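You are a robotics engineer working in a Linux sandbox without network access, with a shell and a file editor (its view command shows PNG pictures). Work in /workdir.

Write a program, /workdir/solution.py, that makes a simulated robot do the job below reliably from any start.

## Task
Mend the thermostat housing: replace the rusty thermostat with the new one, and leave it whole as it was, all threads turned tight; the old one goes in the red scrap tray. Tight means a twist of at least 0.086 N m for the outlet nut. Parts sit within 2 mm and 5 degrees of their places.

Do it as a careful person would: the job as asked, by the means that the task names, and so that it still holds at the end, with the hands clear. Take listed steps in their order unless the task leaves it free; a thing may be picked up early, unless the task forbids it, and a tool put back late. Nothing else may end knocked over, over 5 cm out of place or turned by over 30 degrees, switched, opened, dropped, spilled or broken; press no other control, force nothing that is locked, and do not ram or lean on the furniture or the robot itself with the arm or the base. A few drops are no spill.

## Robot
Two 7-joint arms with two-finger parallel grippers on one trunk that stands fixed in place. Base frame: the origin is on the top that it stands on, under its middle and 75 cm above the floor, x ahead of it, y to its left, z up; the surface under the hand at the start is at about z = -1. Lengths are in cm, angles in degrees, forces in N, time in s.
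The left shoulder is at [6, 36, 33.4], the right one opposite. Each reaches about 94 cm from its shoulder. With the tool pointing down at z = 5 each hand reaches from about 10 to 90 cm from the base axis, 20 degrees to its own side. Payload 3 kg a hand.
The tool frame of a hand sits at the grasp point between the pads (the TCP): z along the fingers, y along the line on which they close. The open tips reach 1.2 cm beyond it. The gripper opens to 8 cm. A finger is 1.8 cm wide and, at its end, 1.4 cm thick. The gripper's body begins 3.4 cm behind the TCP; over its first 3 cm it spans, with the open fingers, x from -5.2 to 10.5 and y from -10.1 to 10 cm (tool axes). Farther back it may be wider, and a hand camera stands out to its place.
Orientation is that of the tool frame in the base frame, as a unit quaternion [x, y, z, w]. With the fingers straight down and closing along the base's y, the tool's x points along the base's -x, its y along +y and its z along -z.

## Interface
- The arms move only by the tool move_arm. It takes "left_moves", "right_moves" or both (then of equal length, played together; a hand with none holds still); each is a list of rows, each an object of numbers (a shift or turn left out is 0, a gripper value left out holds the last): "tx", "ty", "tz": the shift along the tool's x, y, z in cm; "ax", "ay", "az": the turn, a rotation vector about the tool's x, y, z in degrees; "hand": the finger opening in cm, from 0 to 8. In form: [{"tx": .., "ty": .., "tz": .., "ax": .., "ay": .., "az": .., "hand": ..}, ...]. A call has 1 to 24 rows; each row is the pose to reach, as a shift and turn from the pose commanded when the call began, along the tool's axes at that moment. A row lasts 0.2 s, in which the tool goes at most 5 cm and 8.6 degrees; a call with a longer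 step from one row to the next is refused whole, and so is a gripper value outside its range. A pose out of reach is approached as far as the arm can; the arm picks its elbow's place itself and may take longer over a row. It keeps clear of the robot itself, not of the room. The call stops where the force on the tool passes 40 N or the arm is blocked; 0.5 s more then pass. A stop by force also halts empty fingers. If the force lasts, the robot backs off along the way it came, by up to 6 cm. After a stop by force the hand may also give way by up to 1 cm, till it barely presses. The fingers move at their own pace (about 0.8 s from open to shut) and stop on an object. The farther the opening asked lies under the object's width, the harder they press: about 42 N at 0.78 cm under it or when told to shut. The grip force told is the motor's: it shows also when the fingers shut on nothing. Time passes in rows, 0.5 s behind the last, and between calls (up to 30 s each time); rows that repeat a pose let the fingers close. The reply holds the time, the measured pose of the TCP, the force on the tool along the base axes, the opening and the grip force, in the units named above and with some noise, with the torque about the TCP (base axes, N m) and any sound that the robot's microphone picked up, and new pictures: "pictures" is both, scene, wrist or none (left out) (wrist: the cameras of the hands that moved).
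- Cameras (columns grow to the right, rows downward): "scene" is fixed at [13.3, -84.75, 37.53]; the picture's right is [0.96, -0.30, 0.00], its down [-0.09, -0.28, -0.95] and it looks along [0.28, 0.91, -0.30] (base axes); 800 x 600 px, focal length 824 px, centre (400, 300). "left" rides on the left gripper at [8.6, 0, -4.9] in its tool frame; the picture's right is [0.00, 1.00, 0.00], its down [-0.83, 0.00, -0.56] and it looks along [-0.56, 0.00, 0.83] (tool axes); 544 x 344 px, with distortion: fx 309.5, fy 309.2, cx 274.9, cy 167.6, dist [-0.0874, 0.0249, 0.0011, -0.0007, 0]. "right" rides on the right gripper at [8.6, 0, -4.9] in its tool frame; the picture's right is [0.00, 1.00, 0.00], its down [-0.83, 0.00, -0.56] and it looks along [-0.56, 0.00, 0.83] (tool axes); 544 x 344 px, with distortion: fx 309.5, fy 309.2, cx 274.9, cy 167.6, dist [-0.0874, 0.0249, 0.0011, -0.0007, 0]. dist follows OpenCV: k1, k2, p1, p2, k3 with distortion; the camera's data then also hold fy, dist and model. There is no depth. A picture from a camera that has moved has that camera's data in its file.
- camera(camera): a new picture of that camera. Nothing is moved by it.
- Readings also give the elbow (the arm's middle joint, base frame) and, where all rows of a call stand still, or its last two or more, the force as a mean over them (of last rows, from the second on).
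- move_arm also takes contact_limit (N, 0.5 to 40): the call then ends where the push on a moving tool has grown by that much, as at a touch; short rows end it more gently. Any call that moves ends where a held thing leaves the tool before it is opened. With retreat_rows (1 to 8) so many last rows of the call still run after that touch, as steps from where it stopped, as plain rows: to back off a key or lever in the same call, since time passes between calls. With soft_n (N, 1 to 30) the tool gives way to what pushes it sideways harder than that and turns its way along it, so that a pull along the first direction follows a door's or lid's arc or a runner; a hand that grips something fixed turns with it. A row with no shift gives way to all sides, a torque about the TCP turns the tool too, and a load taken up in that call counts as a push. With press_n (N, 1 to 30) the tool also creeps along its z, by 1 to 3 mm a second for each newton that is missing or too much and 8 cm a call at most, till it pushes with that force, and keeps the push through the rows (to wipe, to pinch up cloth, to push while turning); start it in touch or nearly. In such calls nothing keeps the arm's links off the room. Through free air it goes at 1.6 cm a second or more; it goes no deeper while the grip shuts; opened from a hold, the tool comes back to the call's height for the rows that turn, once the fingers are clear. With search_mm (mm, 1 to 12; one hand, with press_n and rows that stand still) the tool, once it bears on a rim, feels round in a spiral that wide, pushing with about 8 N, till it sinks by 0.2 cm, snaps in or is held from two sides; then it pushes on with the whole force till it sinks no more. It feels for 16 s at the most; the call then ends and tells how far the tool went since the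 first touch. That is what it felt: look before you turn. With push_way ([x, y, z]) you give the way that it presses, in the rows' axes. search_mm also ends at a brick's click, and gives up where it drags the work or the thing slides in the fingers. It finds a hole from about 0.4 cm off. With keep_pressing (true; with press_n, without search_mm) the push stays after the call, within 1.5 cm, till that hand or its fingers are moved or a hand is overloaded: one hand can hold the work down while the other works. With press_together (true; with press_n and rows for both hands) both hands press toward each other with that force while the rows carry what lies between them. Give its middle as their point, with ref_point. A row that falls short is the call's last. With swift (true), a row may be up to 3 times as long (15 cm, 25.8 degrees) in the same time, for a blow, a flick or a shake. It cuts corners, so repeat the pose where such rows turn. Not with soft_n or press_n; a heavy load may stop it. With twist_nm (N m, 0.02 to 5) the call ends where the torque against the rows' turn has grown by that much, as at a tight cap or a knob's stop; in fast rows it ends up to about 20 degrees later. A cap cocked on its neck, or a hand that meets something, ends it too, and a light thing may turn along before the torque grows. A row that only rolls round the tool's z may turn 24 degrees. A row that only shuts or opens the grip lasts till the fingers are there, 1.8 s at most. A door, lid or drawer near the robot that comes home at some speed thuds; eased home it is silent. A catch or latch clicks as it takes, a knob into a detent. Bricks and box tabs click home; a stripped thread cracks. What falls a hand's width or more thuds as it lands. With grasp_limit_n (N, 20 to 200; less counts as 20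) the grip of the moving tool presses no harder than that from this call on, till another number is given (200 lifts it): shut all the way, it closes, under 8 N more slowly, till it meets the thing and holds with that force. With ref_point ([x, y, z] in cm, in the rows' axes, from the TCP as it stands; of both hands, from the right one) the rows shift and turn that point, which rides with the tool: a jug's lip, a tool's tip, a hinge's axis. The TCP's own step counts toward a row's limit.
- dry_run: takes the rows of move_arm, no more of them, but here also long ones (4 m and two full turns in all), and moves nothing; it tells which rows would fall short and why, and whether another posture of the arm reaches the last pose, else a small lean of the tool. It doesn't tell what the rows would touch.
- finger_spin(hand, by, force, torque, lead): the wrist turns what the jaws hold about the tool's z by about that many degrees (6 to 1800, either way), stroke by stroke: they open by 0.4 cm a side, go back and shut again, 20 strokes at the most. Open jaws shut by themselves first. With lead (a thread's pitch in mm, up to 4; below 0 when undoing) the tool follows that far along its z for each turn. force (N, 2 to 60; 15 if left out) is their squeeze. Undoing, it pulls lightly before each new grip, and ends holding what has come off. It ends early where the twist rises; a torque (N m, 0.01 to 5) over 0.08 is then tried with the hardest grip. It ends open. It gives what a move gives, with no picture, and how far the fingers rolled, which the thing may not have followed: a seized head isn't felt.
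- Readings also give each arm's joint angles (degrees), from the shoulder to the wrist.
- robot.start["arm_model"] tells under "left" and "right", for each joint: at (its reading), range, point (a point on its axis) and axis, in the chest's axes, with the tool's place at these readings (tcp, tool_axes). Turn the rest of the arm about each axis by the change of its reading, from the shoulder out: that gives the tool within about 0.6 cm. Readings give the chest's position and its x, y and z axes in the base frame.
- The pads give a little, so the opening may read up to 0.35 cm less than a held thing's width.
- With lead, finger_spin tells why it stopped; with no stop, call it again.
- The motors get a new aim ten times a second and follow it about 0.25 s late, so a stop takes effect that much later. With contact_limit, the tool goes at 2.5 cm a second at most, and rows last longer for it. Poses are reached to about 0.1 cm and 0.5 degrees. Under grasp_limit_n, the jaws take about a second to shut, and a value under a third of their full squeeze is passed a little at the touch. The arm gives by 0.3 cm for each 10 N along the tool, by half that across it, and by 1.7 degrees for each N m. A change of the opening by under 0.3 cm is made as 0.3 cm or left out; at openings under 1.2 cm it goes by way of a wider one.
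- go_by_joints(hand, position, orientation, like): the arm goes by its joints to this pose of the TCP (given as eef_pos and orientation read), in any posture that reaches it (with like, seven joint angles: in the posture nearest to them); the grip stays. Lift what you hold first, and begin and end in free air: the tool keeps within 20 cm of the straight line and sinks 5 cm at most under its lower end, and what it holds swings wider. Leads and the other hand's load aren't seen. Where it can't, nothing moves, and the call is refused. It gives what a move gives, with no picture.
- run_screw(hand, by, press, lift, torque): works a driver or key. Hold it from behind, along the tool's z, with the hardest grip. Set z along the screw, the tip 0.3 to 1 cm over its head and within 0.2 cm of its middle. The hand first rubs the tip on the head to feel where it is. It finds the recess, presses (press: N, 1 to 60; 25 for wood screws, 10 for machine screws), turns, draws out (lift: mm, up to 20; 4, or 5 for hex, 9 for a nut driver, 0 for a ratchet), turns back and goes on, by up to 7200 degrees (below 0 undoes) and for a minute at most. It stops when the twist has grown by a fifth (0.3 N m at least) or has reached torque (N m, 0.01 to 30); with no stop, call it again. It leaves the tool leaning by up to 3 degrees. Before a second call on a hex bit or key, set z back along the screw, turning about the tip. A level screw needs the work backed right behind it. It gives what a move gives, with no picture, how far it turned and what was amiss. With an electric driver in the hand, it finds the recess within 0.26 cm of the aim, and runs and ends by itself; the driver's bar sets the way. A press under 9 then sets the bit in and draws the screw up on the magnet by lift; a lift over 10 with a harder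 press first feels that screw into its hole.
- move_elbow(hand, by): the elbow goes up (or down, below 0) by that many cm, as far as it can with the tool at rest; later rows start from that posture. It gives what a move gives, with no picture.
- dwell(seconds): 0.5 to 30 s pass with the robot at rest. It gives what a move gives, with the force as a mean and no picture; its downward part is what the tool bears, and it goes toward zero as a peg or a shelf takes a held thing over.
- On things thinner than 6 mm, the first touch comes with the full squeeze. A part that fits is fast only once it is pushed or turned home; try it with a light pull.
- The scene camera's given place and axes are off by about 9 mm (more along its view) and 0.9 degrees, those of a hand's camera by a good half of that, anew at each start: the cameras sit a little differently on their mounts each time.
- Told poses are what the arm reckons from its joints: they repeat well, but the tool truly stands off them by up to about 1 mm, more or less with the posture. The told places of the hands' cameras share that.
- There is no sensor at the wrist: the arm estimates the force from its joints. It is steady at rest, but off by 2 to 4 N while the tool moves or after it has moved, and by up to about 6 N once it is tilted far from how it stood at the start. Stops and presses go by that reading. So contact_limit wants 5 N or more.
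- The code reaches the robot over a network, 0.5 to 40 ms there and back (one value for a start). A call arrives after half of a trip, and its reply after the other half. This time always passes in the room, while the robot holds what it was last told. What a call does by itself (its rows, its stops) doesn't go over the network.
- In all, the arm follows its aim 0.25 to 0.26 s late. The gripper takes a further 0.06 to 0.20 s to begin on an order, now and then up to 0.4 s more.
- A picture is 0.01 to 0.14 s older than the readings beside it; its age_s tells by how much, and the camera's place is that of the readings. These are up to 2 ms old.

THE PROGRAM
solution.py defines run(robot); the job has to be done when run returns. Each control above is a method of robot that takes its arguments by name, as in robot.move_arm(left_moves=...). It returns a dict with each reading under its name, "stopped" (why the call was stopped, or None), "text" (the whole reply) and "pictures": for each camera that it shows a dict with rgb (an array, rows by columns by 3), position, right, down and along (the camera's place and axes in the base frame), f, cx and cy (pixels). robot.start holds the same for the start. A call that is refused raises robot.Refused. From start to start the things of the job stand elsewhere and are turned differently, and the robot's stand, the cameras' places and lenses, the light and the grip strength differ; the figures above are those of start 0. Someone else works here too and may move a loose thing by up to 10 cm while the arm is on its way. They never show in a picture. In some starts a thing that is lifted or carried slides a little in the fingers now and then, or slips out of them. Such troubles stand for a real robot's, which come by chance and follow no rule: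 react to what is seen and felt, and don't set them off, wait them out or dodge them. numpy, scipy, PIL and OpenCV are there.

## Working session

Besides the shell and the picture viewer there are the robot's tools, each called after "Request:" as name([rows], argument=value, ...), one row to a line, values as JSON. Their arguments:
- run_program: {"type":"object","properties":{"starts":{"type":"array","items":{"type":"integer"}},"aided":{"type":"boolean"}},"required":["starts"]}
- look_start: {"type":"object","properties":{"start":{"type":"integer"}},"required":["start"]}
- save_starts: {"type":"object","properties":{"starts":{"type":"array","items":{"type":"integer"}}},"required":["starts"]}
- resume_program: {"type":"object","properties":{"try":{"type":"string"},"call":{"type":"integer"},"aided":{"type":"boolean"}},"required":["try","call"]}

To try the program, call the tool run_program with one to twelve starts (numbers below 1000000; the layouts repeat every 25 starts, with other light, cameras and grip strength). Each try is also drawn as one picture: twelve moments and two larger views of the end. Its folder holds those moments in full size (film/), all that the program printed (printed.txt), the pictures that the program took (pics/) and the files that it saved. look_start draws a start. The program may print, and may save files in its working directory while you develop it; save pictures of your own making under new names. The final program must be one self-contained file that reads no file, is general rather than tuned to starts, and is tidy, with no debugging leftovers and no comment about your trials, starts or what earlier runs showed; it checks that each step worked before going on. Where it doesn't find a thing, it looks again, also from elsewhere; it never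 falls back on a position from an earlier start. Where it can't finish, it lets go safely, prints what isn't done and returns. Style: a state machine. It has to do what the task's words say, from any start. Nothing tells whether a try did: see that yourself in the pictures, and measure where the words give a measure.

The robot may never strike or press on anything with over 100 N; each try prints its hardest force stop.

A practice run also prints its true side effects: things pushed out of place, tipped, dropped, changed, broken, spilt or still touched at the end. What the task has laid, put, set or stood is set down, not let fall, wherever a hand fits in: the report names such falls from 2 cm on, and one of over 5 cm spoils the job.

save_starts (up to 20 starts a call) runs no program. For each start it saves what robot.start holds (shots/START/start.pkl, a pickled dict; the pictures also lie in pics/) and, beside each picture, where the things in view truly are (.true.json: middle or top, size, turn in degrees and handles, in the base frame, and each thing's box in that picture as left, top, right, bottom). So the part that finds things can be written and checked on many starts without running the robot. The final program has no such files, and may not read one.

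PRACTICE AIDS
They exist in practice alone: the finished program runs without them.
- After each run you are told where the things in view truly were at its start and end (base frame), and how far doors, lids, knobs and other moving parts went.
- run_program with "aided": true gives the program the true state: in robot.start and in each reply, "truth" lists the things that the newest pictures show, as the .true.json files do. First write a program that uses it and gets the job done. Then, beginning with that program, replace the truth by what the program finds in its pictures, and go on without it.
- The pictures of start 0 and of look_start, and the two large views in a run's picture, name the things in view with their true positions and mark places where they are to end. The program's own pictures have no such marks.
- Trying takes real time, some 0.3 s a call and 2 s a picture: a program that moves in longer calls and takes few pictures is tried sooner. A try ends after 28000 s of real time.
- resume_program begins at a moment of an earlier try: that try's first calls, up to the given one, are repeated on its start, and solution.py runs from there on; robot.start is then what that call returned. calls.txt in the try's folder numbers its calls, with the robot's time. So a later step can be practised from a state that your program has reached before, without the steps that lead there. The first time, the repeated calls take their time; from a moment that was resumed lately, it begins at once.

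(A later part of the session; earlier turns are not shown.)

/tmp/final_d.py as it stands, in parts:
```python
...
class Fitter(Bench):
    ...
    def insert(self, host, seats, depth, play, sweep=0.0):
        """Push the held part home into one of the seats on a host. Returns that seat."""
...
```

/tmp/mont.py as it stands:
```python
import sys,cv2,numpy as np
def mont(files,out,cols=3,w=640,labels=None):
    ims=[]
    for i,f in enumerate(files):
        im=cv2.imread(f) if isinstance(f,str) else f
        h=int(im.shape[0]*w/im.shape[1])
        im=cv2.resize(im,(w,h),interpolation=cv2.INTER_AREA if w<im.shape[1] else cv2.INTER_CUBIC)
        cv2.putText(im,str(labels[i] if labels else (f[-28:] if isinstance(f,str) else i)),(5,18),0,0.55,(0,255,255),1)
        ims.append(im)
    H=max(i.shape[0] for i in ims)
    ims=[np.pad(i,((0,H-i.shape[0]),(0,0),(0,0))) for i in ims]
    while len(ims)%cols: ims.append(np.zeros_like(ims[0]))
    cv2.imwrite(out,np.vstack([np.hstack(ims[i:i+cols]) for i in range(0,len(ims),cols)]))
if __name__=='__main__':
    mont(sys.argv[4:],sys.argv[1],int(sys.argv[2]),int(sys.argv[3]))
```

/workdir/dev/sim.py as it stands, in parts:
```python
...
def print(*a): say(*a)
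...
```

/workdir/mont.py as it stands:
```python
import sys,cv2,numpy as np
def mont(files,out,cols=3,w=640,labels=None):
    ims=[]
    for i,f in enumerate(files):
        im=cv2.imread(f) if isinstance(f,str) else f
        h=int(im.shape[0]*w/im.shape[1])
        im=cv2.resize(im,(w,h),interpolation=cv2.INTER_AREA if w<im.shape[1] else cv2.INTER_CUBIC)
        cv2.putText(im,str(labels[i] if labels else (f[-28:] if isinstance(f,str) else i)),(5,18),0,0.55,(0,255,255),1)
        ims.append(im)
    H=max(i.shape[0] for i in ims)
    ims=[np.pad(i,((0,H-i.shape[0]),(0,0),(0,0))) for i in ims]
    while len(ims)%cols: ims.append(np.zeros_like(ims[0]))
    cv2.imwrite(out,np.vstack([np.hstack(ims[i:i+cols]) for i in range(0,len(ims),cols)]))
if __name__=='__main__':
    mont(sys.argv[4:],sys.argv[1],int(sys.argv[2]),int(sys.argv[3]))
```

Request:
run_program(starts=[5017,6000,6001,6002,6003,6004,6005,6006,6008,6009,6011,6023])

```text
start 5017: the program ran to its end; ended at 1592 s after 1064 calls; force stops 0; side effects: none; picture: runs/073_start5017/film.png
truly, at the start (base frame, cm): thermostat housing middle [15.4, 11.0, 4.0], turned -120.0 degrees; new thermostat middle [11.5, -20.8, 1.9], turned -92.0 degrees; water outlet middle [17.2, 10.5, 8.0], turned -120.0 degrees; outlet nut middle [20.5, 8.6, 7.5], turned -120.0 degrees; outlet nut middle [16.1, 16.1, 7.5], turned -120.0 degrees; outlet nut middle [11.8, 8.6, 7.5], turned -120.0 degrees; leaflet middle [44.2, -12.4, 13.1], turned -106.0 degrees
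truly, at the end (base frame, cm): thermostat housing middle [15.4, 10.9, 4.0], turned -120.0 degrees; water outlet middle [17.2, 10.4, 8.0], turned -120.0 degrees; outlet nut middle [20.5, 8.4, 7.6], turned -6.0 degrees; outlet nut middle [16.2, 16.0, 7.6], turned -124.0 degrees; outlet nut middle [11.8, 8.5, 7.5], turned -8.0 degrees; rusty thermostat middle [25.5, 27.2, 2.3], turned -114.0 degrees; scrap top [25.6, 29.3, 0.2], turned -103.0 degrees; leaflet middle [44.2, -12.4, 13.1], turned -106.0 degrees
FIT_OUTLET: the left arm stopped: stopped in row 4 (left hand): the held thing left the tool; the commanded pose is now the measured one
RECOVER: the outlet has slipped out of the fingers
TIGHTEN_NUT: the housing turns along with a nut
Done. Twists of the nuts: 0.17 N m, 0.13 N m, 0.16 N m

start 6000: the program ran to its end; ended at 1739 s after 1152 calls; force stops 0; side effects: none; picture: runs/073_start6000/film.png
truly, at the start (base frame, cm): thermostat housing middle [20.7, -6.7, 3.2], turned -86.0 degrees; new thermostat middle [22.6, -26.7, 1.1], turned 70.0 degrees; water outlet middle [22.5, -6.2, 7.2], turned -86.0 degrees; outlet nut middle [26.3, -5.9, 6.8], turned -86.0 degrees; outlet nut middle [18.5, -2.1, 6.8], turned -86.0 degrees; outlet nut middle [19.1, -10.7, 6.8], turned -86.0 degrees; leaflet middle [49.9, -9.6, 12.3], turned -67.0 degrees
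truly, at the end (base frame, cm): thermostat housing middle [20.6, -6.8, 3.2], turned -86.0 degrees; water outlet middle [22.5, -6.3, 7.2], turned -87.0 degrees; outlet nut middle [26.3, -6.0, 6.8], turned -149.0 degrees; outlet nut middle [18.5, -2.1, 6.8], turned 150.0 degrees; outlet nut middle [19.0, -10.8, 6.8], turned -90.0 degrees; rusty thermostat middle [17.7, 7.7, 1.5], turned -28.0 degrees; leaflet middle [49.9, -9.6, 12.3], turned -67.0 degrees; red scrap tray middle [17.3, 9.8, 0.5], turned -78.0 degrees
FIT_NUT: the left arm stopped: stopped in row 17 (left hand): the held thing left the tool; the commanded pose is now the measured one
RECOVER: the nut has slipped out of the fingers
STAND_UP: no hand gets there
STAND_UP: the nut was put down askew
FIT_NUT: no hand gets there
Done. Twists of the nuts: 0.49 N m, 0.24 N m, 0.32 N m

start 6001: the program ran to its end; ended at 1456 s after 939 calls; force stops 0; side effects: none; picture: runs/073_start6001/film.png
truly, at the start (base frame, cm): thermostat housing middle [20.0, -12.0, 4.2], turned -72.0 degrees; new thermostat middle [33.2, -25.9, 2.1], turned 172.0 degrees; water outlet middle [21.6, -11.0, 8.2], turned -72.0 degrees; outlet nut middle [25.2, -9.8, 7.7], turned -72.0 degrees; outlet nut middle [16.7, -8.1, 7.7], turned -72.0 degrees; outlet nut middle [19.5, -16.3, 7.7], turned -72.0 degrees; scrap top [15.0, 21.2, 0.4], turned -80.0 degrees; leaflet middle [50.0, -8.7, 13.3], turned -75.0 degrees; red scrap tray middle [15.0, 21.2, 1.5], turned -80.0 degrees
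truly, at the end (base frame, cm): thermostat housing middle [20.2, -12.3, 4.2], turned -70.0 degrees; new thermostat middle [20.6, -11.7, 4.3], turned -170.0 degrees; water outlet middle [21.8, -11.3, 8.2], turned -70.0 degrees; outlet nut middle [25.3, -10.0, 7.8], turned -15.0 degrees; outlet nut middle [16.8, -8.4, 7.8], turned 166.0 degrees; outlet nut middle [19.7, -16.6, 7.8], turned 107.0 degrees; rusty thermostat middle [15.6, 18.8, 2.5], turned -171.0 degrees; scrap top [15.0, 21.2, 0.4], turned -80.0 degrees; leaflet middle [50.0, -8.7, 13.3], turned -75.0 degrees
Done. Twists of the nuts: 0.13 N m, 0.22 N m, 0.31 N m

start 6002: the program ran to its end; ended at 1471 s after 965 calls; force stops 0; side effects: none; picture: runs/073_start6002/film.png
truly, at the start (base frame, cm): thermostat housing middle [19.2, -11.5, 3.9], turned -105.0 degrees; new thermostat middle [22.9, -30.5, 1.8], turned 130.0 degrees; water outlet middle [21.1, -11.6, 7.9], turned -105.0 degrees; outlet nut middle [24.7, -12.6, 7.5], turned -105.0 degrees; outlet nut middle [18.6, -6.4, 7.5], turned -105.0 degrees; outlet nut middle [16.3, -14.8, 7.5], turned -105.0 degrees; scrap top [19.8, 11.5, 0.1], turned -87.0 degrees; leaflet middle [47.7, -26.1, 13.0], turned -80.0 degrees; red scrap tray middle [19.8, 11.5, 1.2], turned -87.0 degrees
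truly, at the end (base frame, cm): thermostat housing middle [19.2, -11.9, 3.9], turned -105.0 degrees; new thermostat middle [19.9, -11.6, 4.0], turned -125.0 degrees; water outlet middle [21.1, -12.0, 7.9], turned -104.0 degrees; outlet nut middle [24.7, -12.9, 7.5], turned -108.0 degrees; outlet nut middle [18.6, -6.9, 7.5], turned -166.0 degrees; outlet nut middle [16.4, -15.2, 7.5], turned -76.0 degrees; rusty thermostat middle [19.9, 9.5, 2.2], turned -36.0 degrees; scrap top [19.8, 11.5, 0.1], turned -87.0 degrees; red scrap tray middle [19.8, 11.5, 1.2], turned -87.0 degrees; leaflet middle [47.7, -26.1, 13.0], turned -80.0 degrees
UNDO_NUT: the left arm stopped: stopped in row 19 (left hand): the held thing left the tool; the commanded pose is now the measured one
RECOVER: the nut has slipped out of the fingers
STAND_UP: the left arm stopped: stopped in row 15 (left hand): the held thing left the tool; the commanded pose is now the measured one
RECOVER: the nut has slipped out of the fingers
STAND_UP: the nut was put down askew
Done. Twists of the nuts: 0.25 N m, 0.17 N m, 0.12 N m

start 6003: the program ran to its end; ended at 1389 s after 871 calls; force stops 0; side effects: none; picture: runs/073_start6003/film.png
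truly, at the start (base frame, cm): thermostat housing middle [11.6, 15.7, 3.5], turned -48.0 degrees; new thermostat middle [16.4, -3.9, 1.5], turned -3.0 degrees; water outlet middle [12.7, 17.3, 7.6], turned -48.0 degrees; outlet nut middle [15.5, 19.8, 7.1], turned -48.0 degrees; outlet nut middle [12.8, 11.6, 7.1], turned -48.0 degrees; leaflet middle [51.0, 16.9, 12.7], turned -84.0 degrees; red scrap tray middle [25.7, 36.3, 0.9], turned -96.0 degrees
truly, at the end (base frame, cm): thermostat housing middle [11.7, 15.7, 3.5], turned -49.0 degrees; new thermostat middle [12.0, 16.5, 3.7], turned -20.0 degrees; water outlet middle [12.8, 17.3, 7.6], turned -49.0 degrees; outlet nut middle [15.7, 19.8, 7.1], turned -173.0 degrees; outlet nut middle [7.2, 18.1, 7.1], turned 7.0 degrees; outlet nut middle [12.9, 11.6, 7.1], turned 66.0 degrees; rusty thermostat middle [25.5, 34.3, 1.9], turned -46.0 degrees; scrap top [25.7, 36.3, -0.2], turned -96.0 degrees; leaflet middle [51.0, 16.9, 12.7], turned -84.0 degrees
Done. Twists of the nuts: 0.15 N m, 0.15 N m, 0.26 N m

start 6004: the program ran to its end; ended at 1360 s after 886 calls; force stops 0; side effects: none; picture: runs/073_start6004/film.png
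truly, at the start (base frame, cm): thermostat housing middle [21.7, -21.9, 3.2], turned -59.0 degrees; new thermostat middle [27.1, -37.0, 1.1], turned 109.0 degrees; water outlet middle [23.1, -20.6, 7.3], turned -59.0 degrees; outlet nut middle [26.3, -18.6, 6.8], turned -59.0 degrees; outlet nut middle [17.7, -18.8, 6.8], turned -59.0 degrees; outlet nut middle [22.1, -26.2, 6.8], turned -59.0 degrees; scrap top [17.6, 10.2, -0.5], turned -77.0 degrees; leaflet middle [43.4, -2.7, 12.3], turned -66.0 degrees
truly, at the end (base frame, cm): thermostat housing middle [21.6, -21.7, 3.2], turned -59.0 degrees; water outlet middle [23.0, -20.4, 7.3], turned -59.0 degrees; outlet nut middle [26.2, -18.4, 6.8], turned -61.0 degrees; outlet nut middle [17.5, -18.6, 6.8], turned 55.0 degrees; outlet nut middle [22.0, -26.0, 6.8], turned 58.0 degrees; rusty thermostat middle [18.1, 8.2, 1.5], turned -167.0 degrees; scrap top [17.6, 10.2, -0.5], turned -77.0 degrees; leaflet middle [43.4, -2.7, 12.3], turned -66.0 degrees; red scrap tray middle [17.6, 10.2, 0.6], turned -77.0 degrees
Done. Twists of the nuts: 0.31 N m, 0.33 N m, 0.39 N m

start 6005: the program ran to its end; ended at 1438 s after 961 calls; force stops 0; side effects: none; picture: runs/073_start6005/film.png
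truly, at the start (base frame, cm): thermostat housing middle [18.1, 12.6, 3.6], turned -154.0 degrees; new thermostat middle [10.3, -10.1, 1.5], turned -71.0 degrees; water outlet middle [19.3, 11.1, 7.7], turned -154.0 degrees; outlet nut middle [20.9, 7.7, 7.2], turned -154.0 degrees; outlet nut middle [21.6, 16.4, 7.2], turned -154.0 degrees; outlet nut middle [13.8, 12.6, 7.2], turned -154.0 degrees; rusty thermostat middle [18.8, 12.2, 3.7], turned -154.0 degrees; scrap top [29.1, 39.6, -0.1], turned -105.0 degrees; leaflet middle [44.5, -4.2, 12.7], turned -107.0 degrees; red scrap tray middle [29.1, 39.6, 1.0], turned -105.0 degrees
truly, at the end (base frame, cm): thermostat housing middle [17.9, 12.5, 3.6], turned -153.0 degrees; new thermostat middle [18.6, 12.1, 3.7], turned -73.0 degrees; water outlet middle [19.2, 11.0, 7.7], turned -153.0 degrees; outlet nut middle [20.8, 7.6, 7.2], turned -37.0 degrees; outlet nut middle [21.3, 16.2, 7.2], turned 145.0 degrees; outlet nut middle [13.6, 12.4, 7.2], turned -37.0 degrees; rusty thermostat middle [28.9, 37.7, 1.9], turned -75.0 degrees; scrap top [29.1, 39.6, -0.1], turned -105.0 degrees; leaflet middle [44.5, -4.2, 12.7], turned -107.0 degrees
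SCRAP_OLD: no hand gets there
Done. Twists of the nuts: 0.16 N m, 0.13 N m, 0.17 N m

start 6006: the program ran to its end; ended at 1447 s after 897 calls; force stops 0; side effects: none; picture: runs/073_start6006/film.png
truly, at the start (base frame, cm): thermostat housing middle [7.6, -14.6, 4.0], turned -22.0 degrees; new thermostat middle [26.5, -10.4, 1.9], turned -109.0 degrees; water outlet middle [7.9, -12.7, 8.0], turned -22.0 degrees; outlet nut middle [9.3, -9.2, 7.6], turned -22.0 degrees; outlet nut middle [2.5, -14.5, 7.6], turned -22.0 degrees; outlet nut middle [10.5, -17.8, 7.6], turned -22.0 degrees; rusty thermostat middle [7.5, -13.8, 4.1], turned -22.0 degrees; scrap top [11.4, 13.3, 0.2], turned -81.0 degrees; leaflet middle [44.8, -17.0, 13.1], turned -87.0 degrees
truly, at the end (base frame, cm): thermostat housing middle [7.6, -14.5, 4.0], turned -22.0 degrees; new thermostat middle [7.5, -13.7, 4.1], turned 39.0 degrees; water outlet middle [8.0, -12.6, 8.0], turned -22.0 degrees; outlet nut middle [9.4, -9.1, 7.6], turned -26.0 degrees; outlet nut middle [2.5, -14.4, 7.6], turned -147.0 degrees; outlet nut middle [10.5, -17.7, 7.6], turned 94.0 degrees; rusty thermostat middle [11.8, 11.8, 2.3], turned -72.0 degrees; scrap top [11.4, 13.3, 0.2], turned -81.0 degrees; leaflet middle [44.8, -17.0, 13.1], turned -87.0 degrees; red scrap tray middle [11.4, 13.3, 1.3], turned -81.0 degrees
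Done. Twists of the nuts: 0.25 N m, 0.18 N m, 0.20 N m

start 6008: the program ran to its end; ended at 2204 s after 1060 calls; force stops 0; side effects: none; picture: runs/073_start6008/film.png
truly, at the start (base frame, cm): thermostat housing middle [20.3, -2.4, 3.8], turned -116.0 degrees; new thermostat middle [11.7, -22.4, 1.7], turned 146.0 degrees; water outlet middle [22.2, -2.8, 7.9], turned -116.0 degrees; outlet nut middle [25.6, -4.5, 7.4], turned -116.0 degrees; outlet nut middle [20.8, 2.7, 7.4], turned -116.0 degrees; outlet nut middle [17.0, -5.1, 7.4], turned -116.0 degrees; rusty thermostat middle [21.1, -2.3, 3.9], turned -116.0 degrees; scrap top [19.6, 18.7, 0.1], turned -88.0 degrees; leaflet middle [44.7, 0.1, 12.9], turned -85.0 degrees; red scrap tray middle [19.6, 18.7, 1.2], turned -88.0 degrees
truly, at the end (base frame, cm): thermostat housing middle [20.2, -2.2, 3.8], turned -116.0 degrees; new thermostat middle [21.0, -2.1, 3.9], turned -75.0 degrees; water outlet middle [22.1, -2.7, 7.9], turned -117.0 degrees; outlet nut middle [25.5, -4.3, 7.4], turned 2.0 degrees; outlet nut middle [20.7, 2.9, 7.4], turned 0.0 degrees; outlet nut middle [16.8, -4.9, 7.4], turned -179.0 degrees; rusty thermostat middle [19.7, 16.8, 2.1], turned -78.0 degrees; scrap top [19.6, 18.7, 0.1], turned -88.0 degrees; leaflet middle [44.7, 0.1, 12.9], turned -85.0 degrees; red scrap tray middle [19.6, 18.7, 1.2], turned -88.0 degrees
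FIT_NEW: the right arm stopped: stopped in row 2 (right hand): the held thing left the tool; the commanded pose is now the measured one
RECOVER: the new thermostat has slipped out of the fingers
Done. Twists of the nuts: 0.24 N m, 0.12 N m, 0.14 N m

start 6009: the program ran to its end; ended at 1359 s after 863 calls; force stops 0; side effects: none; picture: runs/073_start6009/film.png
truly, at the start (base frame, cm): thermostat housing middle [21.9, -11.5, 3.3], turned -99.0 degrees; new thermostat middle [9.5, -22.5, 1.2], turned -90.0 degrees; water outlet middle [23.8, -11.3, 7.4], turned -99.0 degrees; outlet nut middle [27.6, -11.9, 6.9], turned -99.0 degrees; outlet nut middle [20.8, -6.5, 6.9], turned -99.0 degrees; outlet nut middle [19.5, -15.1, 6.9], turned -99.0 degrees; scrap top [24.8, 16.0, -0.4], turned -99.0 degrees; leaflet middle [48.5, -13.6, 12.4], turned -91.0 degrees
truly, at the end (base frame, cm): thermostat housing middle [22.1, -11.8, 3.3], turned -97.0 degrees; new thermostat middle [22.8, -11.5, 3.4], turned -137.0 degrees; water outlet middle [24.0, -11.6, 7.4], turned -97.0 degrees; outlet nut middle [27.8, -12.1, 6.9], turned 20.0 degrees; outlet nut middle [20.9, -6.8, 6.9], turned -100.0 degrees; outlet nut middle [19.8, -15.4, 6.9], turned 20.0 degrees; rusty thermostat middle [24.2, 14.1, 1.6], turned -9.0 degrees; scrap top [24.8, 16.0, -0.4], turned -99.0 degrees; leaflet middle [48.5, -13.6, 12.4], turned -91.0 degrees; red scrap tray middle [24.8, 16.0, 0.7], turned -99.0 degrees
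Done. Twists of the nuts: 0.18 N m, 0.20 N m, 0.11 N m

start 6011: the program ran to its end; ended at 1423 s after 907 calls; force stops 0; side effects: none; picture: runs/073_start6011/film.png
truly, at the start (base frame, cm): thermostat housing middle [22.2, -18.7, 3.9], turned -42.0 degrees; new thermostat middle [7.0, -11.3, 1.8], turned -28.0 degrees; water outlet middle [23.1, -17.0, 8.0], turned -42.0 degrees; outlet nut middle [25.6, -14.2, 7.5], turned -42.0 degrees; outlet nut middle [17.4, -16.9, 7.5], turned -42.0 degrees; outlet nut middle [23.9, -22.7, 7.5], turned -42.0 degrees; scrap top [21.3, 19.6, 0.2], turned -93.0 degrees; leaflet middle [45.1, -4.1, 13.0], turned -90.0 degrees
truly, at the end (base frame, cm): thermostat housing middle [22.1, -18.6, 3.9], turned -42.0 degrees; water outlet middle [23.1, -17.0, 8.0], turned -41.0 degrees; outlet nut middle [25.6, -14.1, 7.5], turned 74.0 degrees; outlet nut middle [17.3, -16.9, 7.5], turned -105.0 degrees; outlet nut middle [23.8, -22.6, 7.5], turned 74.0 degrees; rusty thermostat middle [21.5, 17.1, 2.2], turned -143.0 degrees; scrap top [21.3, 19.6, 0.2], turned -93.0 degrees; leaflet middle [43.0, -5.1, 13.0], turned -85.0 degrees; red scrap tray middle [21.3, 19.6, 1.3], turned -93.0 degrees
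Done. Twists of the nuts: 0.13 N m, 0.23 N m, 0.11 N m

start 6023: the program ran to its end; ended at 1537 s after 994 calls; force stops 0; side effects: none; picture: runs/073_start6023/film.png
truly, at the start (base frame, cm): thermostat housing middle [16.5, 10.7, 3.9], turned 119.0 degrees; new thermostat middle [-1.4, 19.8, 1.8], turned 123.0 degrees; water outlet middle [15.1, 9.4, 8.0], turned 119.0 degrees; outlet nut middle [11.8, 7.5, 7.5], turned 119.0 degrees; outlet nut middle [20.4, 7.4, 7.5], turned 119.0 degrees; outlet nut middle [16.2, 15.0, 7.5], turned 119.0 degrees
truly, at the end (base frame, cm): thermostat housing middle [16.4, 10.6, 3.9], turned 119.0 degrees; water outlet middle [15.0, 9.3, 8.0], turned 118.0 degrees; outlet nut middle [11.7, 7.6, 7.5], turned 115.0 degrees; outlet nut middle [20.3, 7.3, 7.5], turned 115.0 degrees; outlet nut middle [16.2, 14.9, 7.5], turned -63.0 degrees; rusty thermostat middle [5.1, -13.3, 2.2], turned 95.0 degrees; cylinder head middle [16.7, 117.3, 7.0], turned 88.0 degrees
UNDO_NUT: something stands where the housing was to go
Done. Twists of the nuts: 0.20 N m, 0.14 N m, 0.16 N m
```

```bash
cd /workdir && export OMP_NUM_THREADS=1 OPENBLAS_NUM_THREADS=1 && python dev/seated.py view/seat.png 073_start5017 073_start6000 073_start6004 073_start6011 073_start6023; cat dev/seated.py; python mont.py view/m.png 4 480 runs/073_start6011/film/*.png
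```

```text
import glob,sys,re,cv2,numpy as np
sys.path.insert(0,'/workdir')
from mont import mont
n=lambda f:int(re.findall(r'(\d+)_[a-z]+.png',f)[0])
fs=[];ls=[]
for d in sys.argv[2:]:
    p=sorted(glob.glob('runs/'+d+'/pics/*.png'),key=n)
    red=[]
    for f in p:
        im=cv2.imread(f).astype(float)[::4,::4]
        red.append(np.mean((im[...,2]>2.2*im[...,1])&(im[...,2]>50)))
    i=int(np.argmax(red))
    for f in [p[i+1]]+p[i+9:i+27:2][:9]:
        fs.append(f);ls.append(d[-4:]+':'+str(n(f)))
mont(fs,sys.argv[1],10,190,ls)
```

View /workdir/view/seat.png

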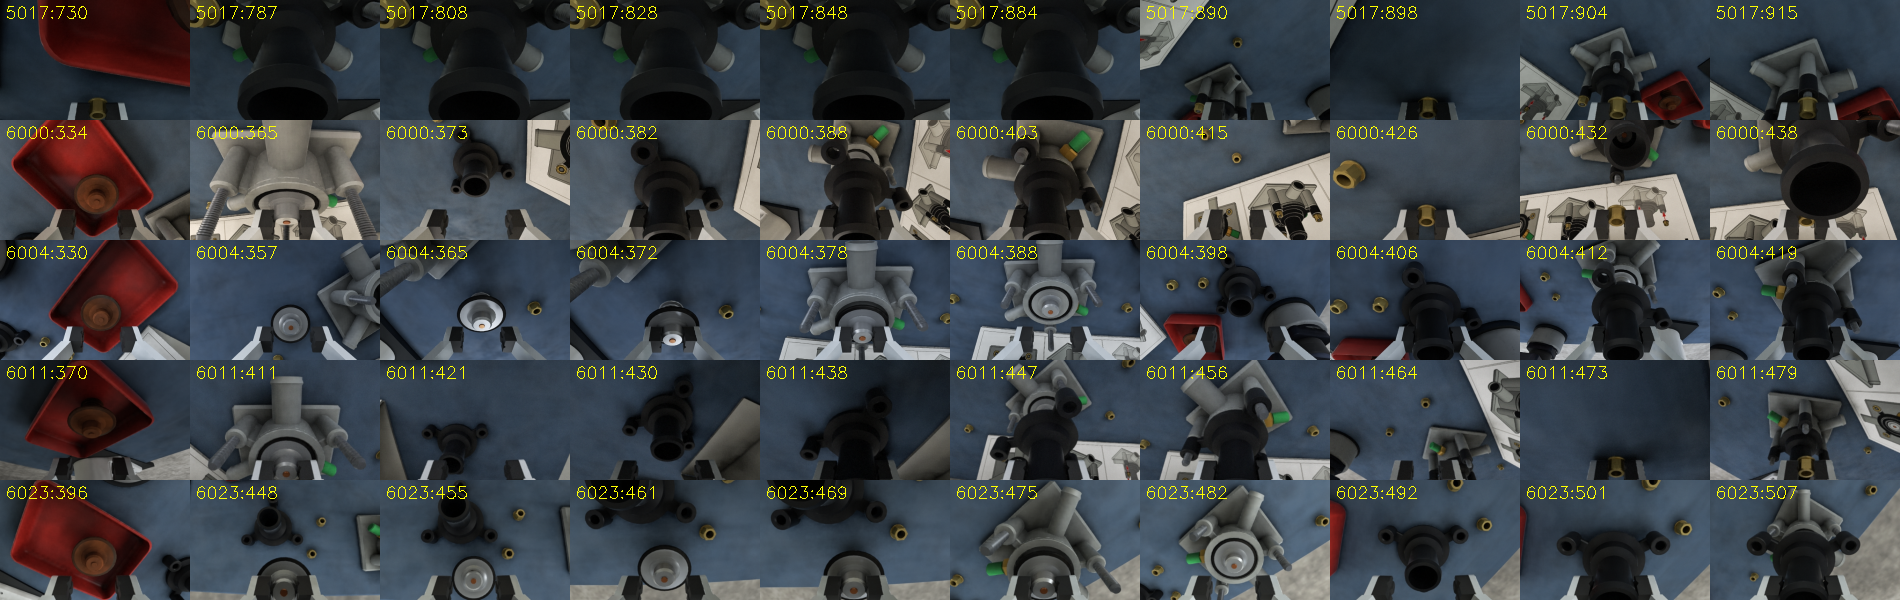

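View /workdir/view/m.png

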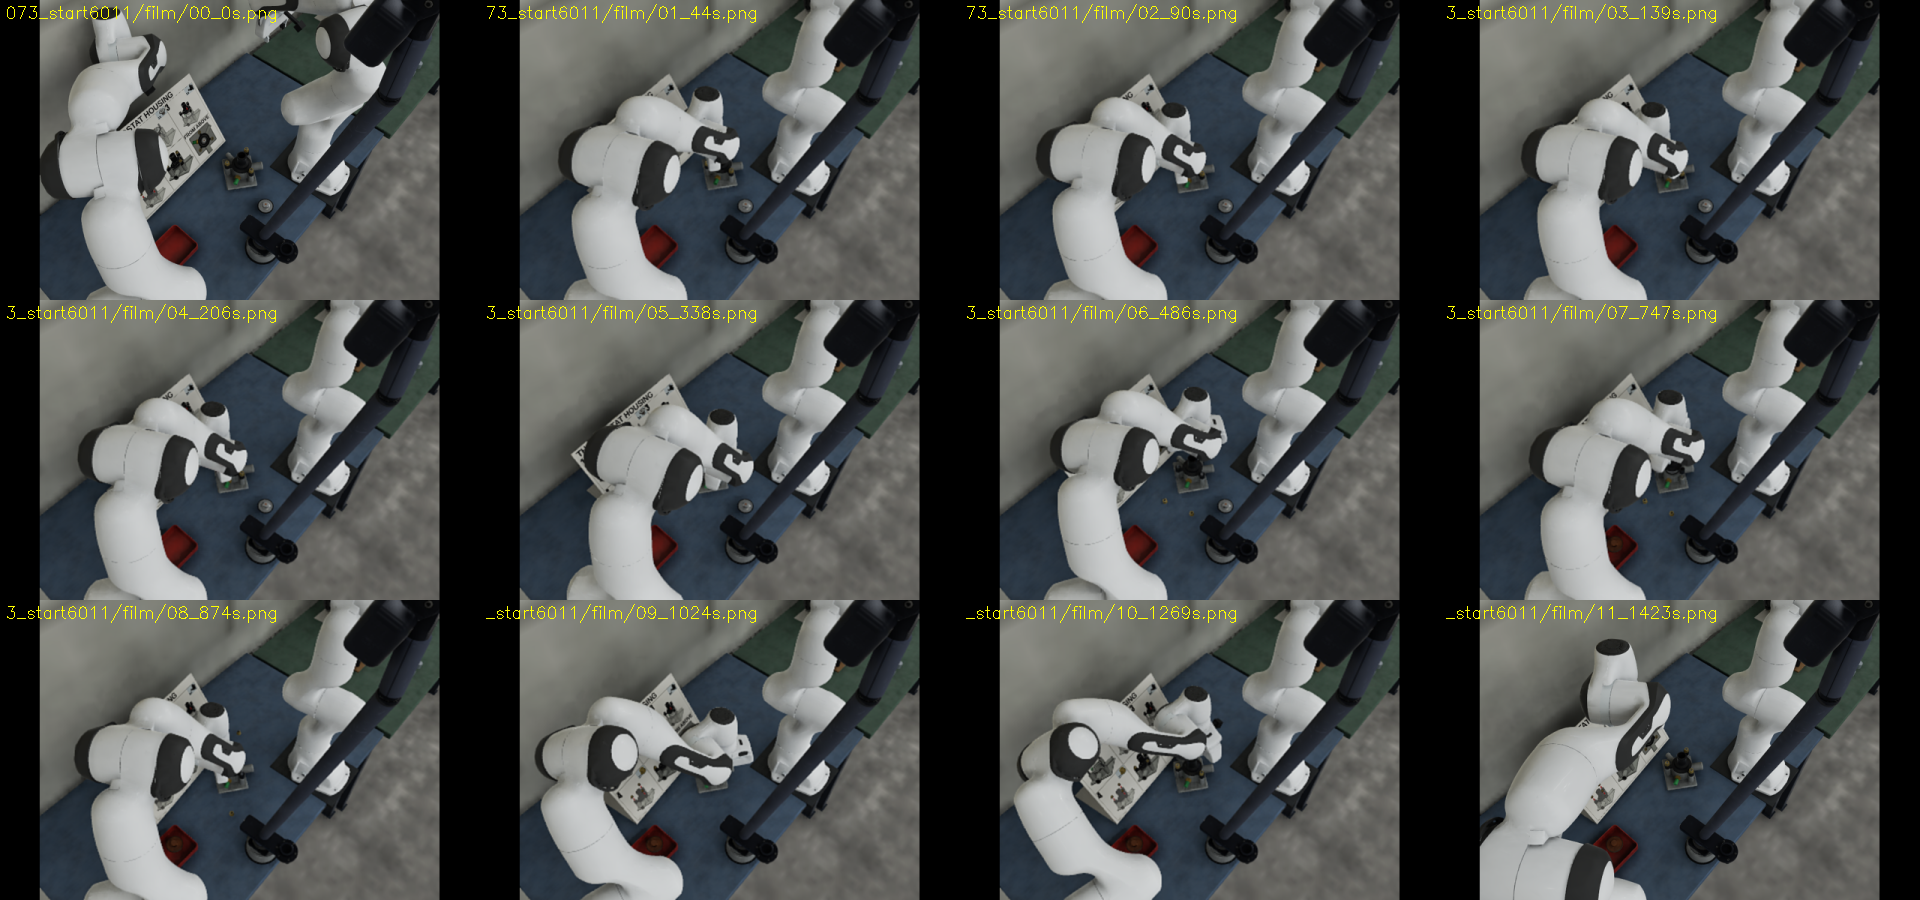

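```bash
cd /workdir && export OMP_NUM_THREADS=1 OPENBLAS_NUM_THREADS=1 && python - <<'E'
import os,json,sys,numpy as np
sys.path.insert(0,'/workdir')
from mont import mont
def load(d):
    pics=sorted([p for p in os.listdir(d+'/pics') if p.endswith('png') and not p.startswith('000')],key=lambda p:int(p.split('_')[0]))
    cams=[l.split() for l in open(d+'/calls.txt') if 'camera' in l]
    return list(zip(cams,pics))
d='runs/073_start6011'
sel=[(c,p) for c,p in load(d) if 484<float(c[1])<720 and int(p.split('_')[0])<452]
for c,p in sel:
    j=json.load(open(d+'/pics/'+p[:-3]+'json')); a,dn=np.array(j['along']),np.array(j['down'])
    x=-.56*a-.83*dn; z=.83*a-.56*dn
    print(c[:2],p,'tcp',(np.array(j['position'])-8.6*x+4.9*z).round(1),'cam',j['position'])
mont([d+'/pics/'+p for c,p in sel],'view/m.png',7,272,[p for c,p in sel])
d='runs/073_start5017'
sel=[(c,p) for c,p in load(d) if 385<int(p.split('_')[0])<500]
mont([d+'/pics/'+p for c,p in sel],'view/seat.png',9,210,[p for c,p in sel])
E
cat src/e_parts.py | tail -25
```

```text
['214', '503.0'] 254_left.png tcp [ 25.8 -19.6   9.4] cam [28.63, -27.71, 14.28]
['218', '507.2'] 258_left.png tcp [ 25.7 -19.7   9.1] cam [29.66, -27.35, 14.03]
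['221', '509.8'] 261_left.png tcp [ 25.7 -19.7  10.1] cam [29.66, -27.31, 15.01]
['224', '513.0'] 265_left.png tcp [ 25.8 -19.6   9.1] cam [29.75, -27.29, 14.02]
['226', '514.0'] 267_left.png tcp [ 25.7 -19.6  10.2] cam [29.7, -27.27, 15.08]
['230', '519.2'] 271_left.png tcp [ 33.9 -31.   13.4] cam [42.52, -30.95, 18.31]
['232', '524.6'] 273_left.png tcp [ 33.9 -31.    1.7] cam [42.53, -31.06, 6.55]
['237', '529.8'] 278_left.png tcp [ 33.9 -31.    4.6] cam [42.54, -31.04, 9.49]
['245', '545.6'] 287_left.png tcp [ 24.  -15.   13.5] cam [18.48, -8.38, 18.38]
['247', '546.7'] 289_left.png tcp [ 24.1 -15.   12.8] cam [18.48, -8.38, 17.7]
['252', '551.9'] 294_left.png tcp [ 24.1 -15.    9.8] cam [18.48, -8.43, 14.67]
['254', '554.0'] 296_left.png tcp [ 24.1 -14.9  13.7] cam [18.47, -8.42, 18.61]
['262', '568.6'] 304_left.png tcp [40.1 32.  14.6] cam [46.75, 26.56, 19.53]
['264', '573.0'] 307_left.png tcp [40.1 31.9  5.2] cam [46.72, 26.4, 10.1]
['269', '578.2'] 312_left.png tcp [40.1 32.   8. ] cam [46.7, 26.45, 12.94]
['290', '616.2'] 334_right.png tcp [ 36.  -19.2  23.8] cam [44.08, -22.18, 28.68]
['295', '620.0'] 339_right.png tcp [ 30.6 -11.2  17.9] cam [38.02, -6.87, 22.78]
['300', '623.9'] 344_right.png tcp [25.5 -7.6 17.9] cam [26.94, 0.91, 22.75]
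['304', '627.3'] 348_right.png tcp [ 24.1 -15.   10.6] cam [30.19, -7.67, 13.12]
['306', '629.1'] 350_right.png tcp [ 24. -15.   8.] cam [30.17, -7.65, 10.45]
['312', '634.1'] 356_right.png tcp [ 24.  -15.1   6.6] cam [30.17, -7.71, 9.07]
['314', '636.1'] 359_right.png tcp [ 24.  -15.1  10.6] cam [30.15, -7.76, 13.07]
['318', '641.9'] 363_right.png tcp [21.3 17.9 14.1] cam [27.0, 10.17, 16.56]
['320', '644.3'] 365_right.png tcp [21.4 17.6  5.4] cam [27.28, 10.05, 7.87]
['325', '649.7'] 370_right.png tcp [21.4 17.2  8.2] cam [27.23, 9.53, 10.74]
['326', '649.8'] 371_right.png tcp [21.4 17.2  8.2] cam [27.23, 9.54, 10.74]
['339', '676.4'] 385_left.png tcp [  7.4 -11.5  10.6] cam [0.76, -9.05, 17.58]
['341', '679.0'] 387_left.png tcp [  7.  -11.3   5.7] cam [0.36, -8.94, 12.63]
['346', '683.1'] 392_left.png tcp [  7.1 -11.3   4.4] cam [0.41, -9.0, 11.31]
['348', '684.1'] 394_left.png tcp [  7.1 -11.3   5.3] cam [0.38, -8.97, 12.3]
['352', '688.8'] 398_left.png tcp [ 24.1 -15.1  14. ] cam [19.69, -20.51, 20.95]
['354', '690.8'] 400_left.png tcp [ 24.1 -15.    7.4] cam [19.68, -20.4, 14.42]
['365', '699.6'] 411_left.png tcp [ 24.2 -15.    6.6] cam [19.69, -20.46, 13.55]
['369', '702.6'] 415_left.png tcp [ 24.2 -15.   10. ] cam [19.75, -20.5, 17.01]
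['374', '710.6'] 421_left.png tcp [40.  31.9 10.6] cam [32.93, 31.92, 17.52]
['378', '714.6'] 425_left.png tcp [43.2 28.7  8.2] cam [39.09, 21.1, 13.1]
        solids += [block('black', (-0.87, 0.87), ys[:2], (-3, 1), crisp=False),
                   block('black', (-0.87, 0.87), ys[1:3], (-3, 1)), block('grey', (-0.87, 0.87), ys[2:4], (-0.6, 1)),
                   block('grey', (-1, 1), ys[2::2], (-3, -0.6), crisp=False)]
    return solids


HOUSING = [block('black', (-4.4, 6.1), (-6.4, 6.4), (0, 0.6), crisp=False),
           block('grey', (-4.5, 6.2), (-6.5, 6.5), (0.6, 0.65)), post('grey', (3.47, 0.65), (3.47, 4.8), sides=36),
           *(Solid('grey', [(*3.47 * heading(first + angle), z) for angle in range(0, 61, 10) for z in (4.8, 5.2)])
             for first in range(0, 360, 60)),
           spout('grey', (1.41, 3), (1.41, 7.5), angle=180, height=2.8),
           spout('grey', (0.9, 3), (0.9, 8), angle=-60, height=2.8),
           spout('brass', (1.0, 3.3), (1.0, 4.6), angle=60, height=2.8, crisp=False),
           spout('green', (0.75, 4.6), (0.75, 6.62), angle=60, height=2.8), *webs('grey', (0.65, 4.8)),
           *(post('grey', (0.92, 0.65), (0.92, 5.2), at=stud) for stud in STUDS),
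           *(post('grey', (0.39, 5.2), (0.39, 8.1), (0.26, STUD_TOP), at=stud, sides=16) for stud in STUDS)]
OUTLET = [post('black', (3.49, 0), (3.49, 0.6), sides=36), post('black', (2.45, 0.6), (2.45, 1.7)),
          post('black', (1.6, 1.7), (1.6, 5.5)), post('black', (1.71, 5.5), (1.59, 6)), *webs('black', (0, 1.2)),
          *(post('black', (0.92, 0), (0.92, 2), at=stud) for stud in STUDS)]
NUT = [post('brass', (0.8, 0), (0.85, 0.12)),
       Solid('brass', np.vstack([rings([(0.75, 0.12), (0.75, 1.0)], 6), rings([(0.62, 1.1)], 18)]))]
TRAY = [block('red', (-6.6, 6.6), (-4.6, 4.6), (0, TRAY_FLOOR), crisp=False),
        *tray_walls(6.3, 4.3, (0, 180)), *tray_walls(4.3, 6.3, (90, 270))]
LEAFLET = [Solid('print', [(x, y, z) for y in (-21, 21) for x, z in ((0, 0), (0.3, 0), (13.6, 26.5))]),
           block('print', (0.3, 19.3), (-21, 21), (0, 0.3), crisp=False)]
```

View /workdir/view/m.png

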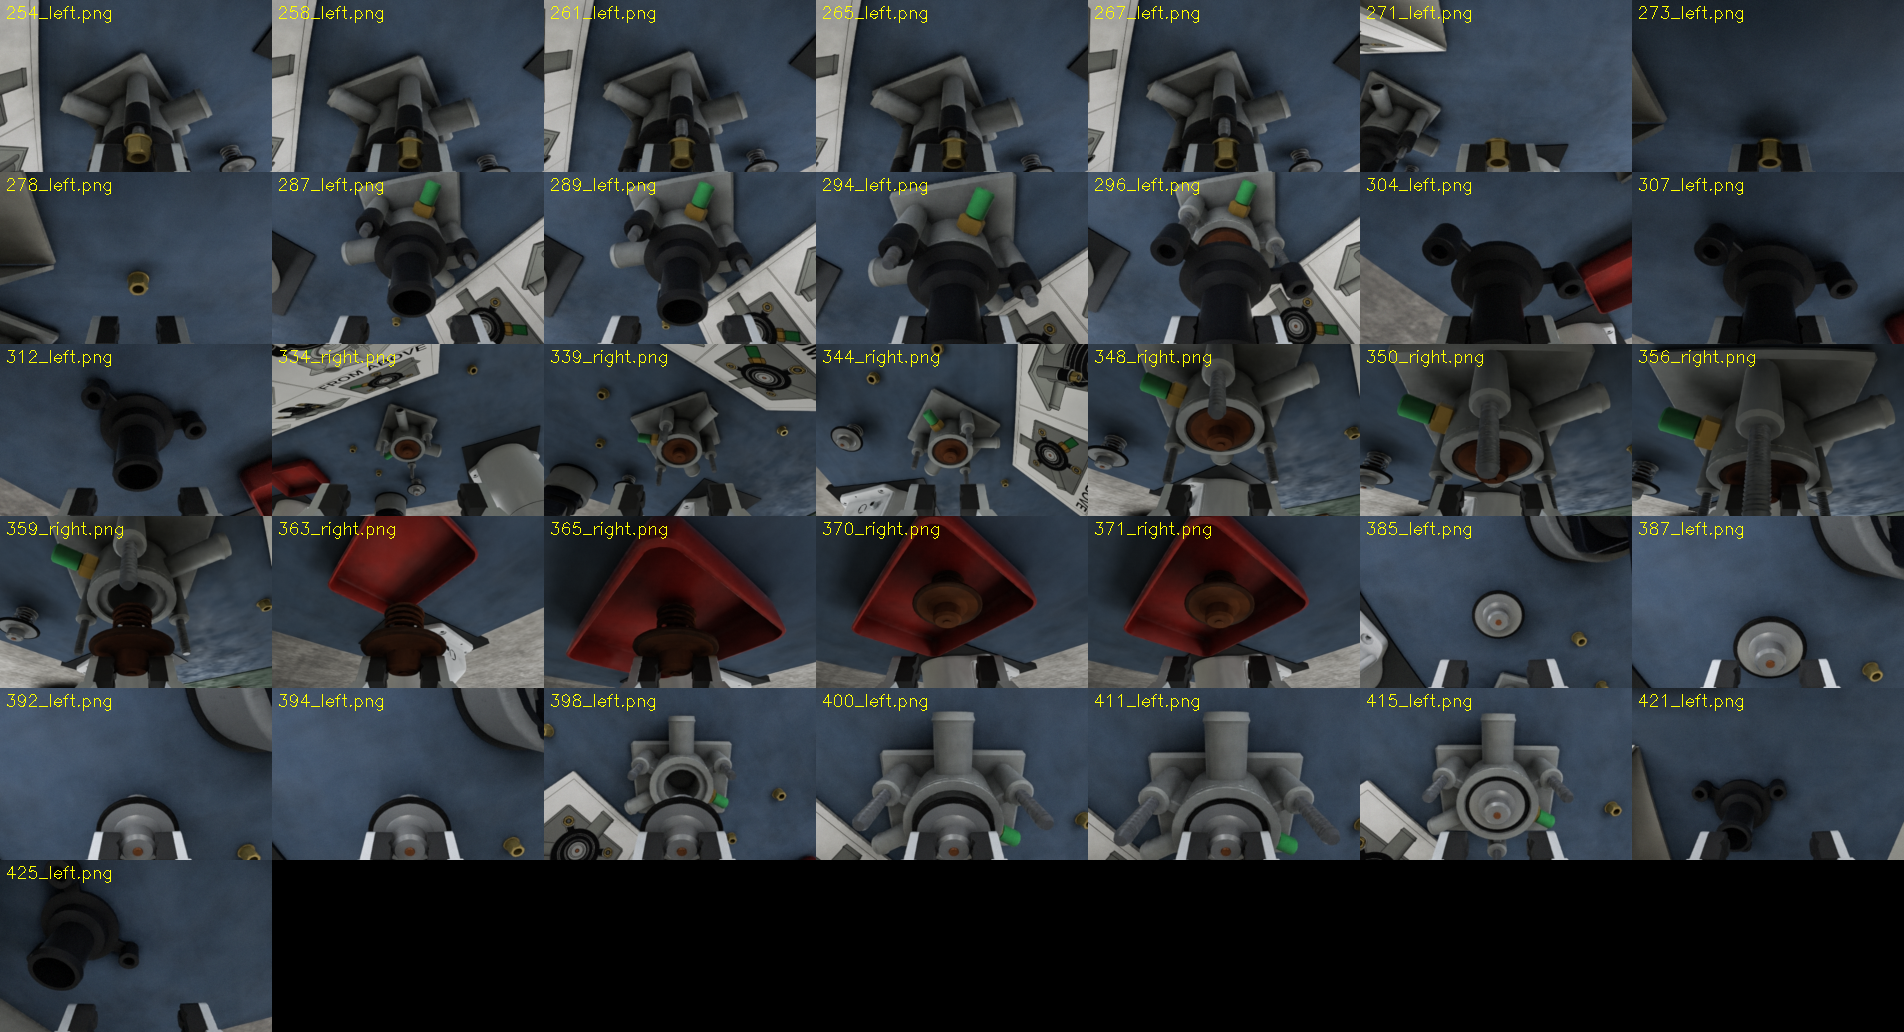

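View /workdir/view/seat.png

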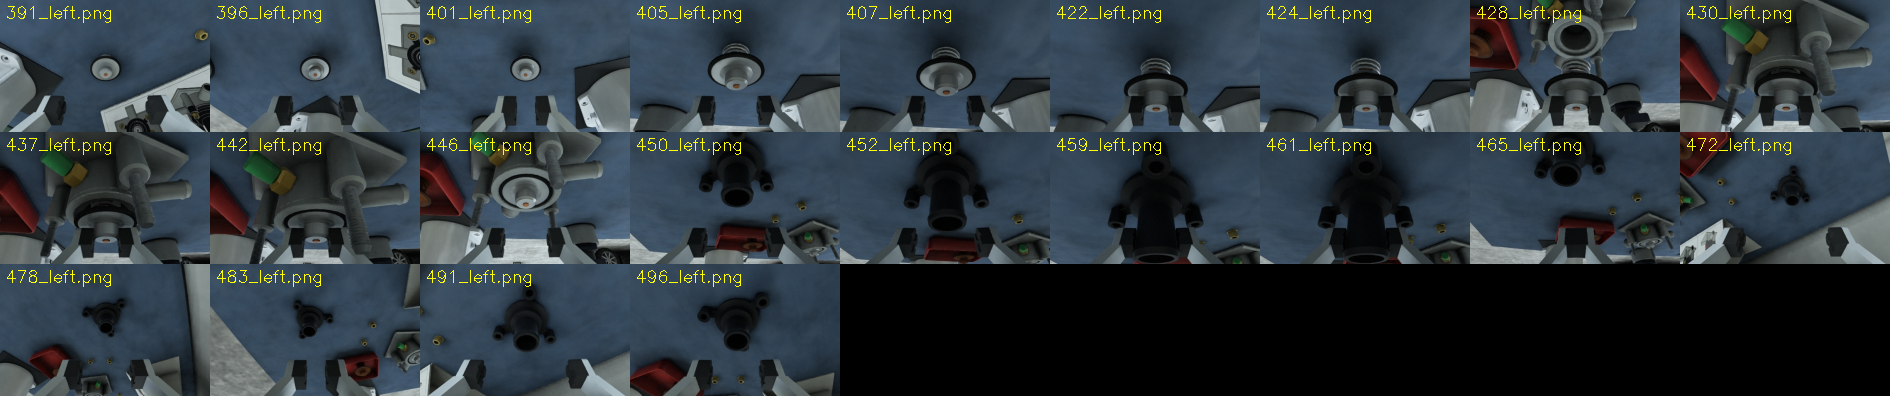

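```bash
cd /workdir && export OMP_NUM_THREADS=1 OPENBLAS_NUM_THREADS=1 && cat > dev/leaf.py <<'E'
import os,json,sys,numpy as np,cv2
sys.path.insert(0,'/workdir')
from mont import mont
def load(d):
    pics=sorted([p for p in os.listdir(d+'/pics') if p.endswith('png') and not p.startswith('000')],key=lambda p:int(p.split('_')[0]))
    cams=[l.split() for l in open(d+'/calls.txt') if 'camera' in l]
    return list(zip(cams,pics))
def outline(x,y,z,yaw):
    a=np.radians(yaw+90);R=np.array([[np.cos(a),-np.sin(a),0],[np.sin(a),np.cos(a),0],[0,0,1]])
    c=np.array([(0,-21,0),(0,21,0),(13.6,21,26.5),(13.6,-21,26.5),(0,-21,0)])
    p=np.vstack([np.linspace(a,b,40) for a,b in zip(c[:-1],c[1:])])
    return (p-(9.65,0,13.25))@R.T+(x,y,z)
def show(d,A,B,lo,hi,out,least=8,cols=5,w=380,every=1):
    ims=[];lab=[]
    for c,p in load(d):
        if not lo<=float(c[1])<=hi: continue
        j=json.load(open(d+'/pics/'+p[:-3]+'json'));im=cv2.imread(d+'/pics/'+p);n=0
        R=np.array([j['right'],j['down'],j['along']])
        for P,col in ((outline(*A),(0,255,0)),(outline(*B),(0,0,255))):
            q=(P-j['position'])@R.T;q=q[q[:,2]>1];u=q[:,:2]/q[:,2:];r=(u*u).sum(1);u=u[r<1.5];r=r[r<1.5]
            u=u*(1+j['dist'][0]*r+j['dist'][1]*r*r)[:,None]*j['f']+(j['cx'],j['cy'])
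            for v in u:
                if 0<v[0]<544 and 0<v[1]<344: n+=1;cv2.circle(im,tuple(int(t) for t in v),2,col,-1)
        if n>least:
            a,dn=R[2],R[1];x=-.56*a-.83*dn; z=.83*a-.56*dn
            ims.append(im);lab.append(f"{c[0]} {c[1]} {(np.array(j['position'])-8.6*x+4.9*z).round()}")
    print(len(ims))
    mont(ims[::every],out,cols,w,lab[::every])
if __name__=='__main__':
    show('runs/073_start6011',(45.1,-4.1,13,-90),(43,-5.1,13,-85),515,770,'view/m.png')
E
python dev/leaf.py; sed -n 370,400p runs/073_start6011/calls.txt | tr '\n' ';'; sed -n 75,153p src/d_solid.py
```

```text
24
370 703.2 s dry_run;371 703.9 s move_arm;372 709.2 s move_arm;373 710.5 s move_arm;374 710.6 s camera;375 710.9 s dry_run;376 711.6 s move_arm;377 714.6 s move_arm;378 714.6 s camera;379 715.1 s dry_run;380 715.8 s move_arm;381 721.1 s move_arm;382 723.4 s move_arm;383 723.5 s camera;384 724.4 s move_arm;385 724.5 s camera;386 725.2 s move_arm;387 726.0 s move_arm;388 728.5 s move_arm;389 729.2 s move_arm;390 730.3 s move_arm;391 730.4 s camera;392 731.4 s move_arm;393 731.4 s camera;394 732.8 s move_arm;395 737.9 s move_arm;396 739.9 s go_by_joints;397 740.0 s dry_run;398 740.7 s move_arm;399 744.2 s move_arm;400 744.2 s camera;BULK_WAYS = np.vstack([rings(heading(np.array([0, 27, 60])), 8), (0, 0, 1), (0, 0, -1)])

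# How high over a thing's bottom the fingertips stand, its width there, the jaws' opening, the angles that fit,
# where beside the thing's axis they take it, and how high if they come from the side of its foot.
Grip = namedtuple('Grip', 'tips width opening yaws tilts beside foot',
                  defaults=[range(0, 360, 20), (0, -15, 15, -28, 30, 42, 52), (0, 0), 0.3])


class Thing:
    """Something rigid, the parts that it bears, and the frame in which it was last known to be."""

    def __init__(self, name, solids, frame=None, period=360, grip=None):
        self.name, self.own_solids, self.frame, self.period, self.grip = name, solids, frame, period, grip
        self.bear({})

    def bear(self, parts):
        """From now on it bears these parts, each in a frame relative to its own."""
        self.parts = parts
        self.solids = self.own_solids + [Solid(solid.paint, carried(frame, solid.corners), solid.crisp)
                                         for part, frame in parts.items() for solid in part.solids]
        self.corners = np.vstack([solid.corners for solid in self.solids])
        self.radius = np.linalg.norm(self.corners[:, :2], axis=1).max()
        extents = self.corners @ BULK_WAYS.T
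        self.bulk, self.rim = extents.max(0), self.corners[extents.argmax(0)[BULK_WAYS[:, 2] == 0]]

    def distance(self, points, closely=-np.inf):
        """Roughly how far the points are from its bulk; those that are closely by it, from its very solids."""
        local = within(self.frame, points)
        distances = np.sqrt(local ** 2 @ np.ones(3)) - self.bulk.max()
        near = distances < 12
        distances[near] = (BULK_WAYS @ local[near].T - self.bulk[:, None]).max(0)
        close = distances < closely
        distances[close] = np.min([solid.distance(local[close]) for solid in self.solids], 0)
        return distances

    def covers(self, other):
        """Whether another thing that is no larger has its place within this one's footprint."""
        beneath = np.array([[*other.place[:2], self.place[2] + 0.2]])
        return other is not self and other.radius <= self.radius and self.distance(beneath)[0] < 0

    @property
    def wide(self):
        return self.radius > 2

    @property
    def tall(self):
        return self.top - self.place[2] > 20

    @property
    def alike_all_round(self):
        return self.period <= 60

    @property
    def top(self):
        return carried(self.frame, self.corners)[:, 2].max()

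    @property
    def place(self):
        return self.frame[:3, 3]

    @property
    def yaw(self):
        return bearing(self.frame[:, 0])

    @property
    def lean(self):
        return np.degrees(np.arccos(np.clip(self.frame[2, 2], -1, 1)))


def first_hits(things, origin, targets):
    """For the rays toward the targets: the solids that they may meet, which one each meets (-1: none), and where."""
    rays = targets - origin
    rays /= np.linalg.norm(rays, axis=1, keepdims=True)
    solids, lengths = [], [np.full(len(rays), 1e6)]
    for thing in things:
        local = within(thing.frame, origin), rays @ thing.frame[:3, :3]
        solids += thing.solids
        lengths += [solid.hit(*local) for solid in thing.solids]
    return solids, np.argmin(lengths, 0) - 1, origin + np.min(lengths, 0)[:, None] * rays
```

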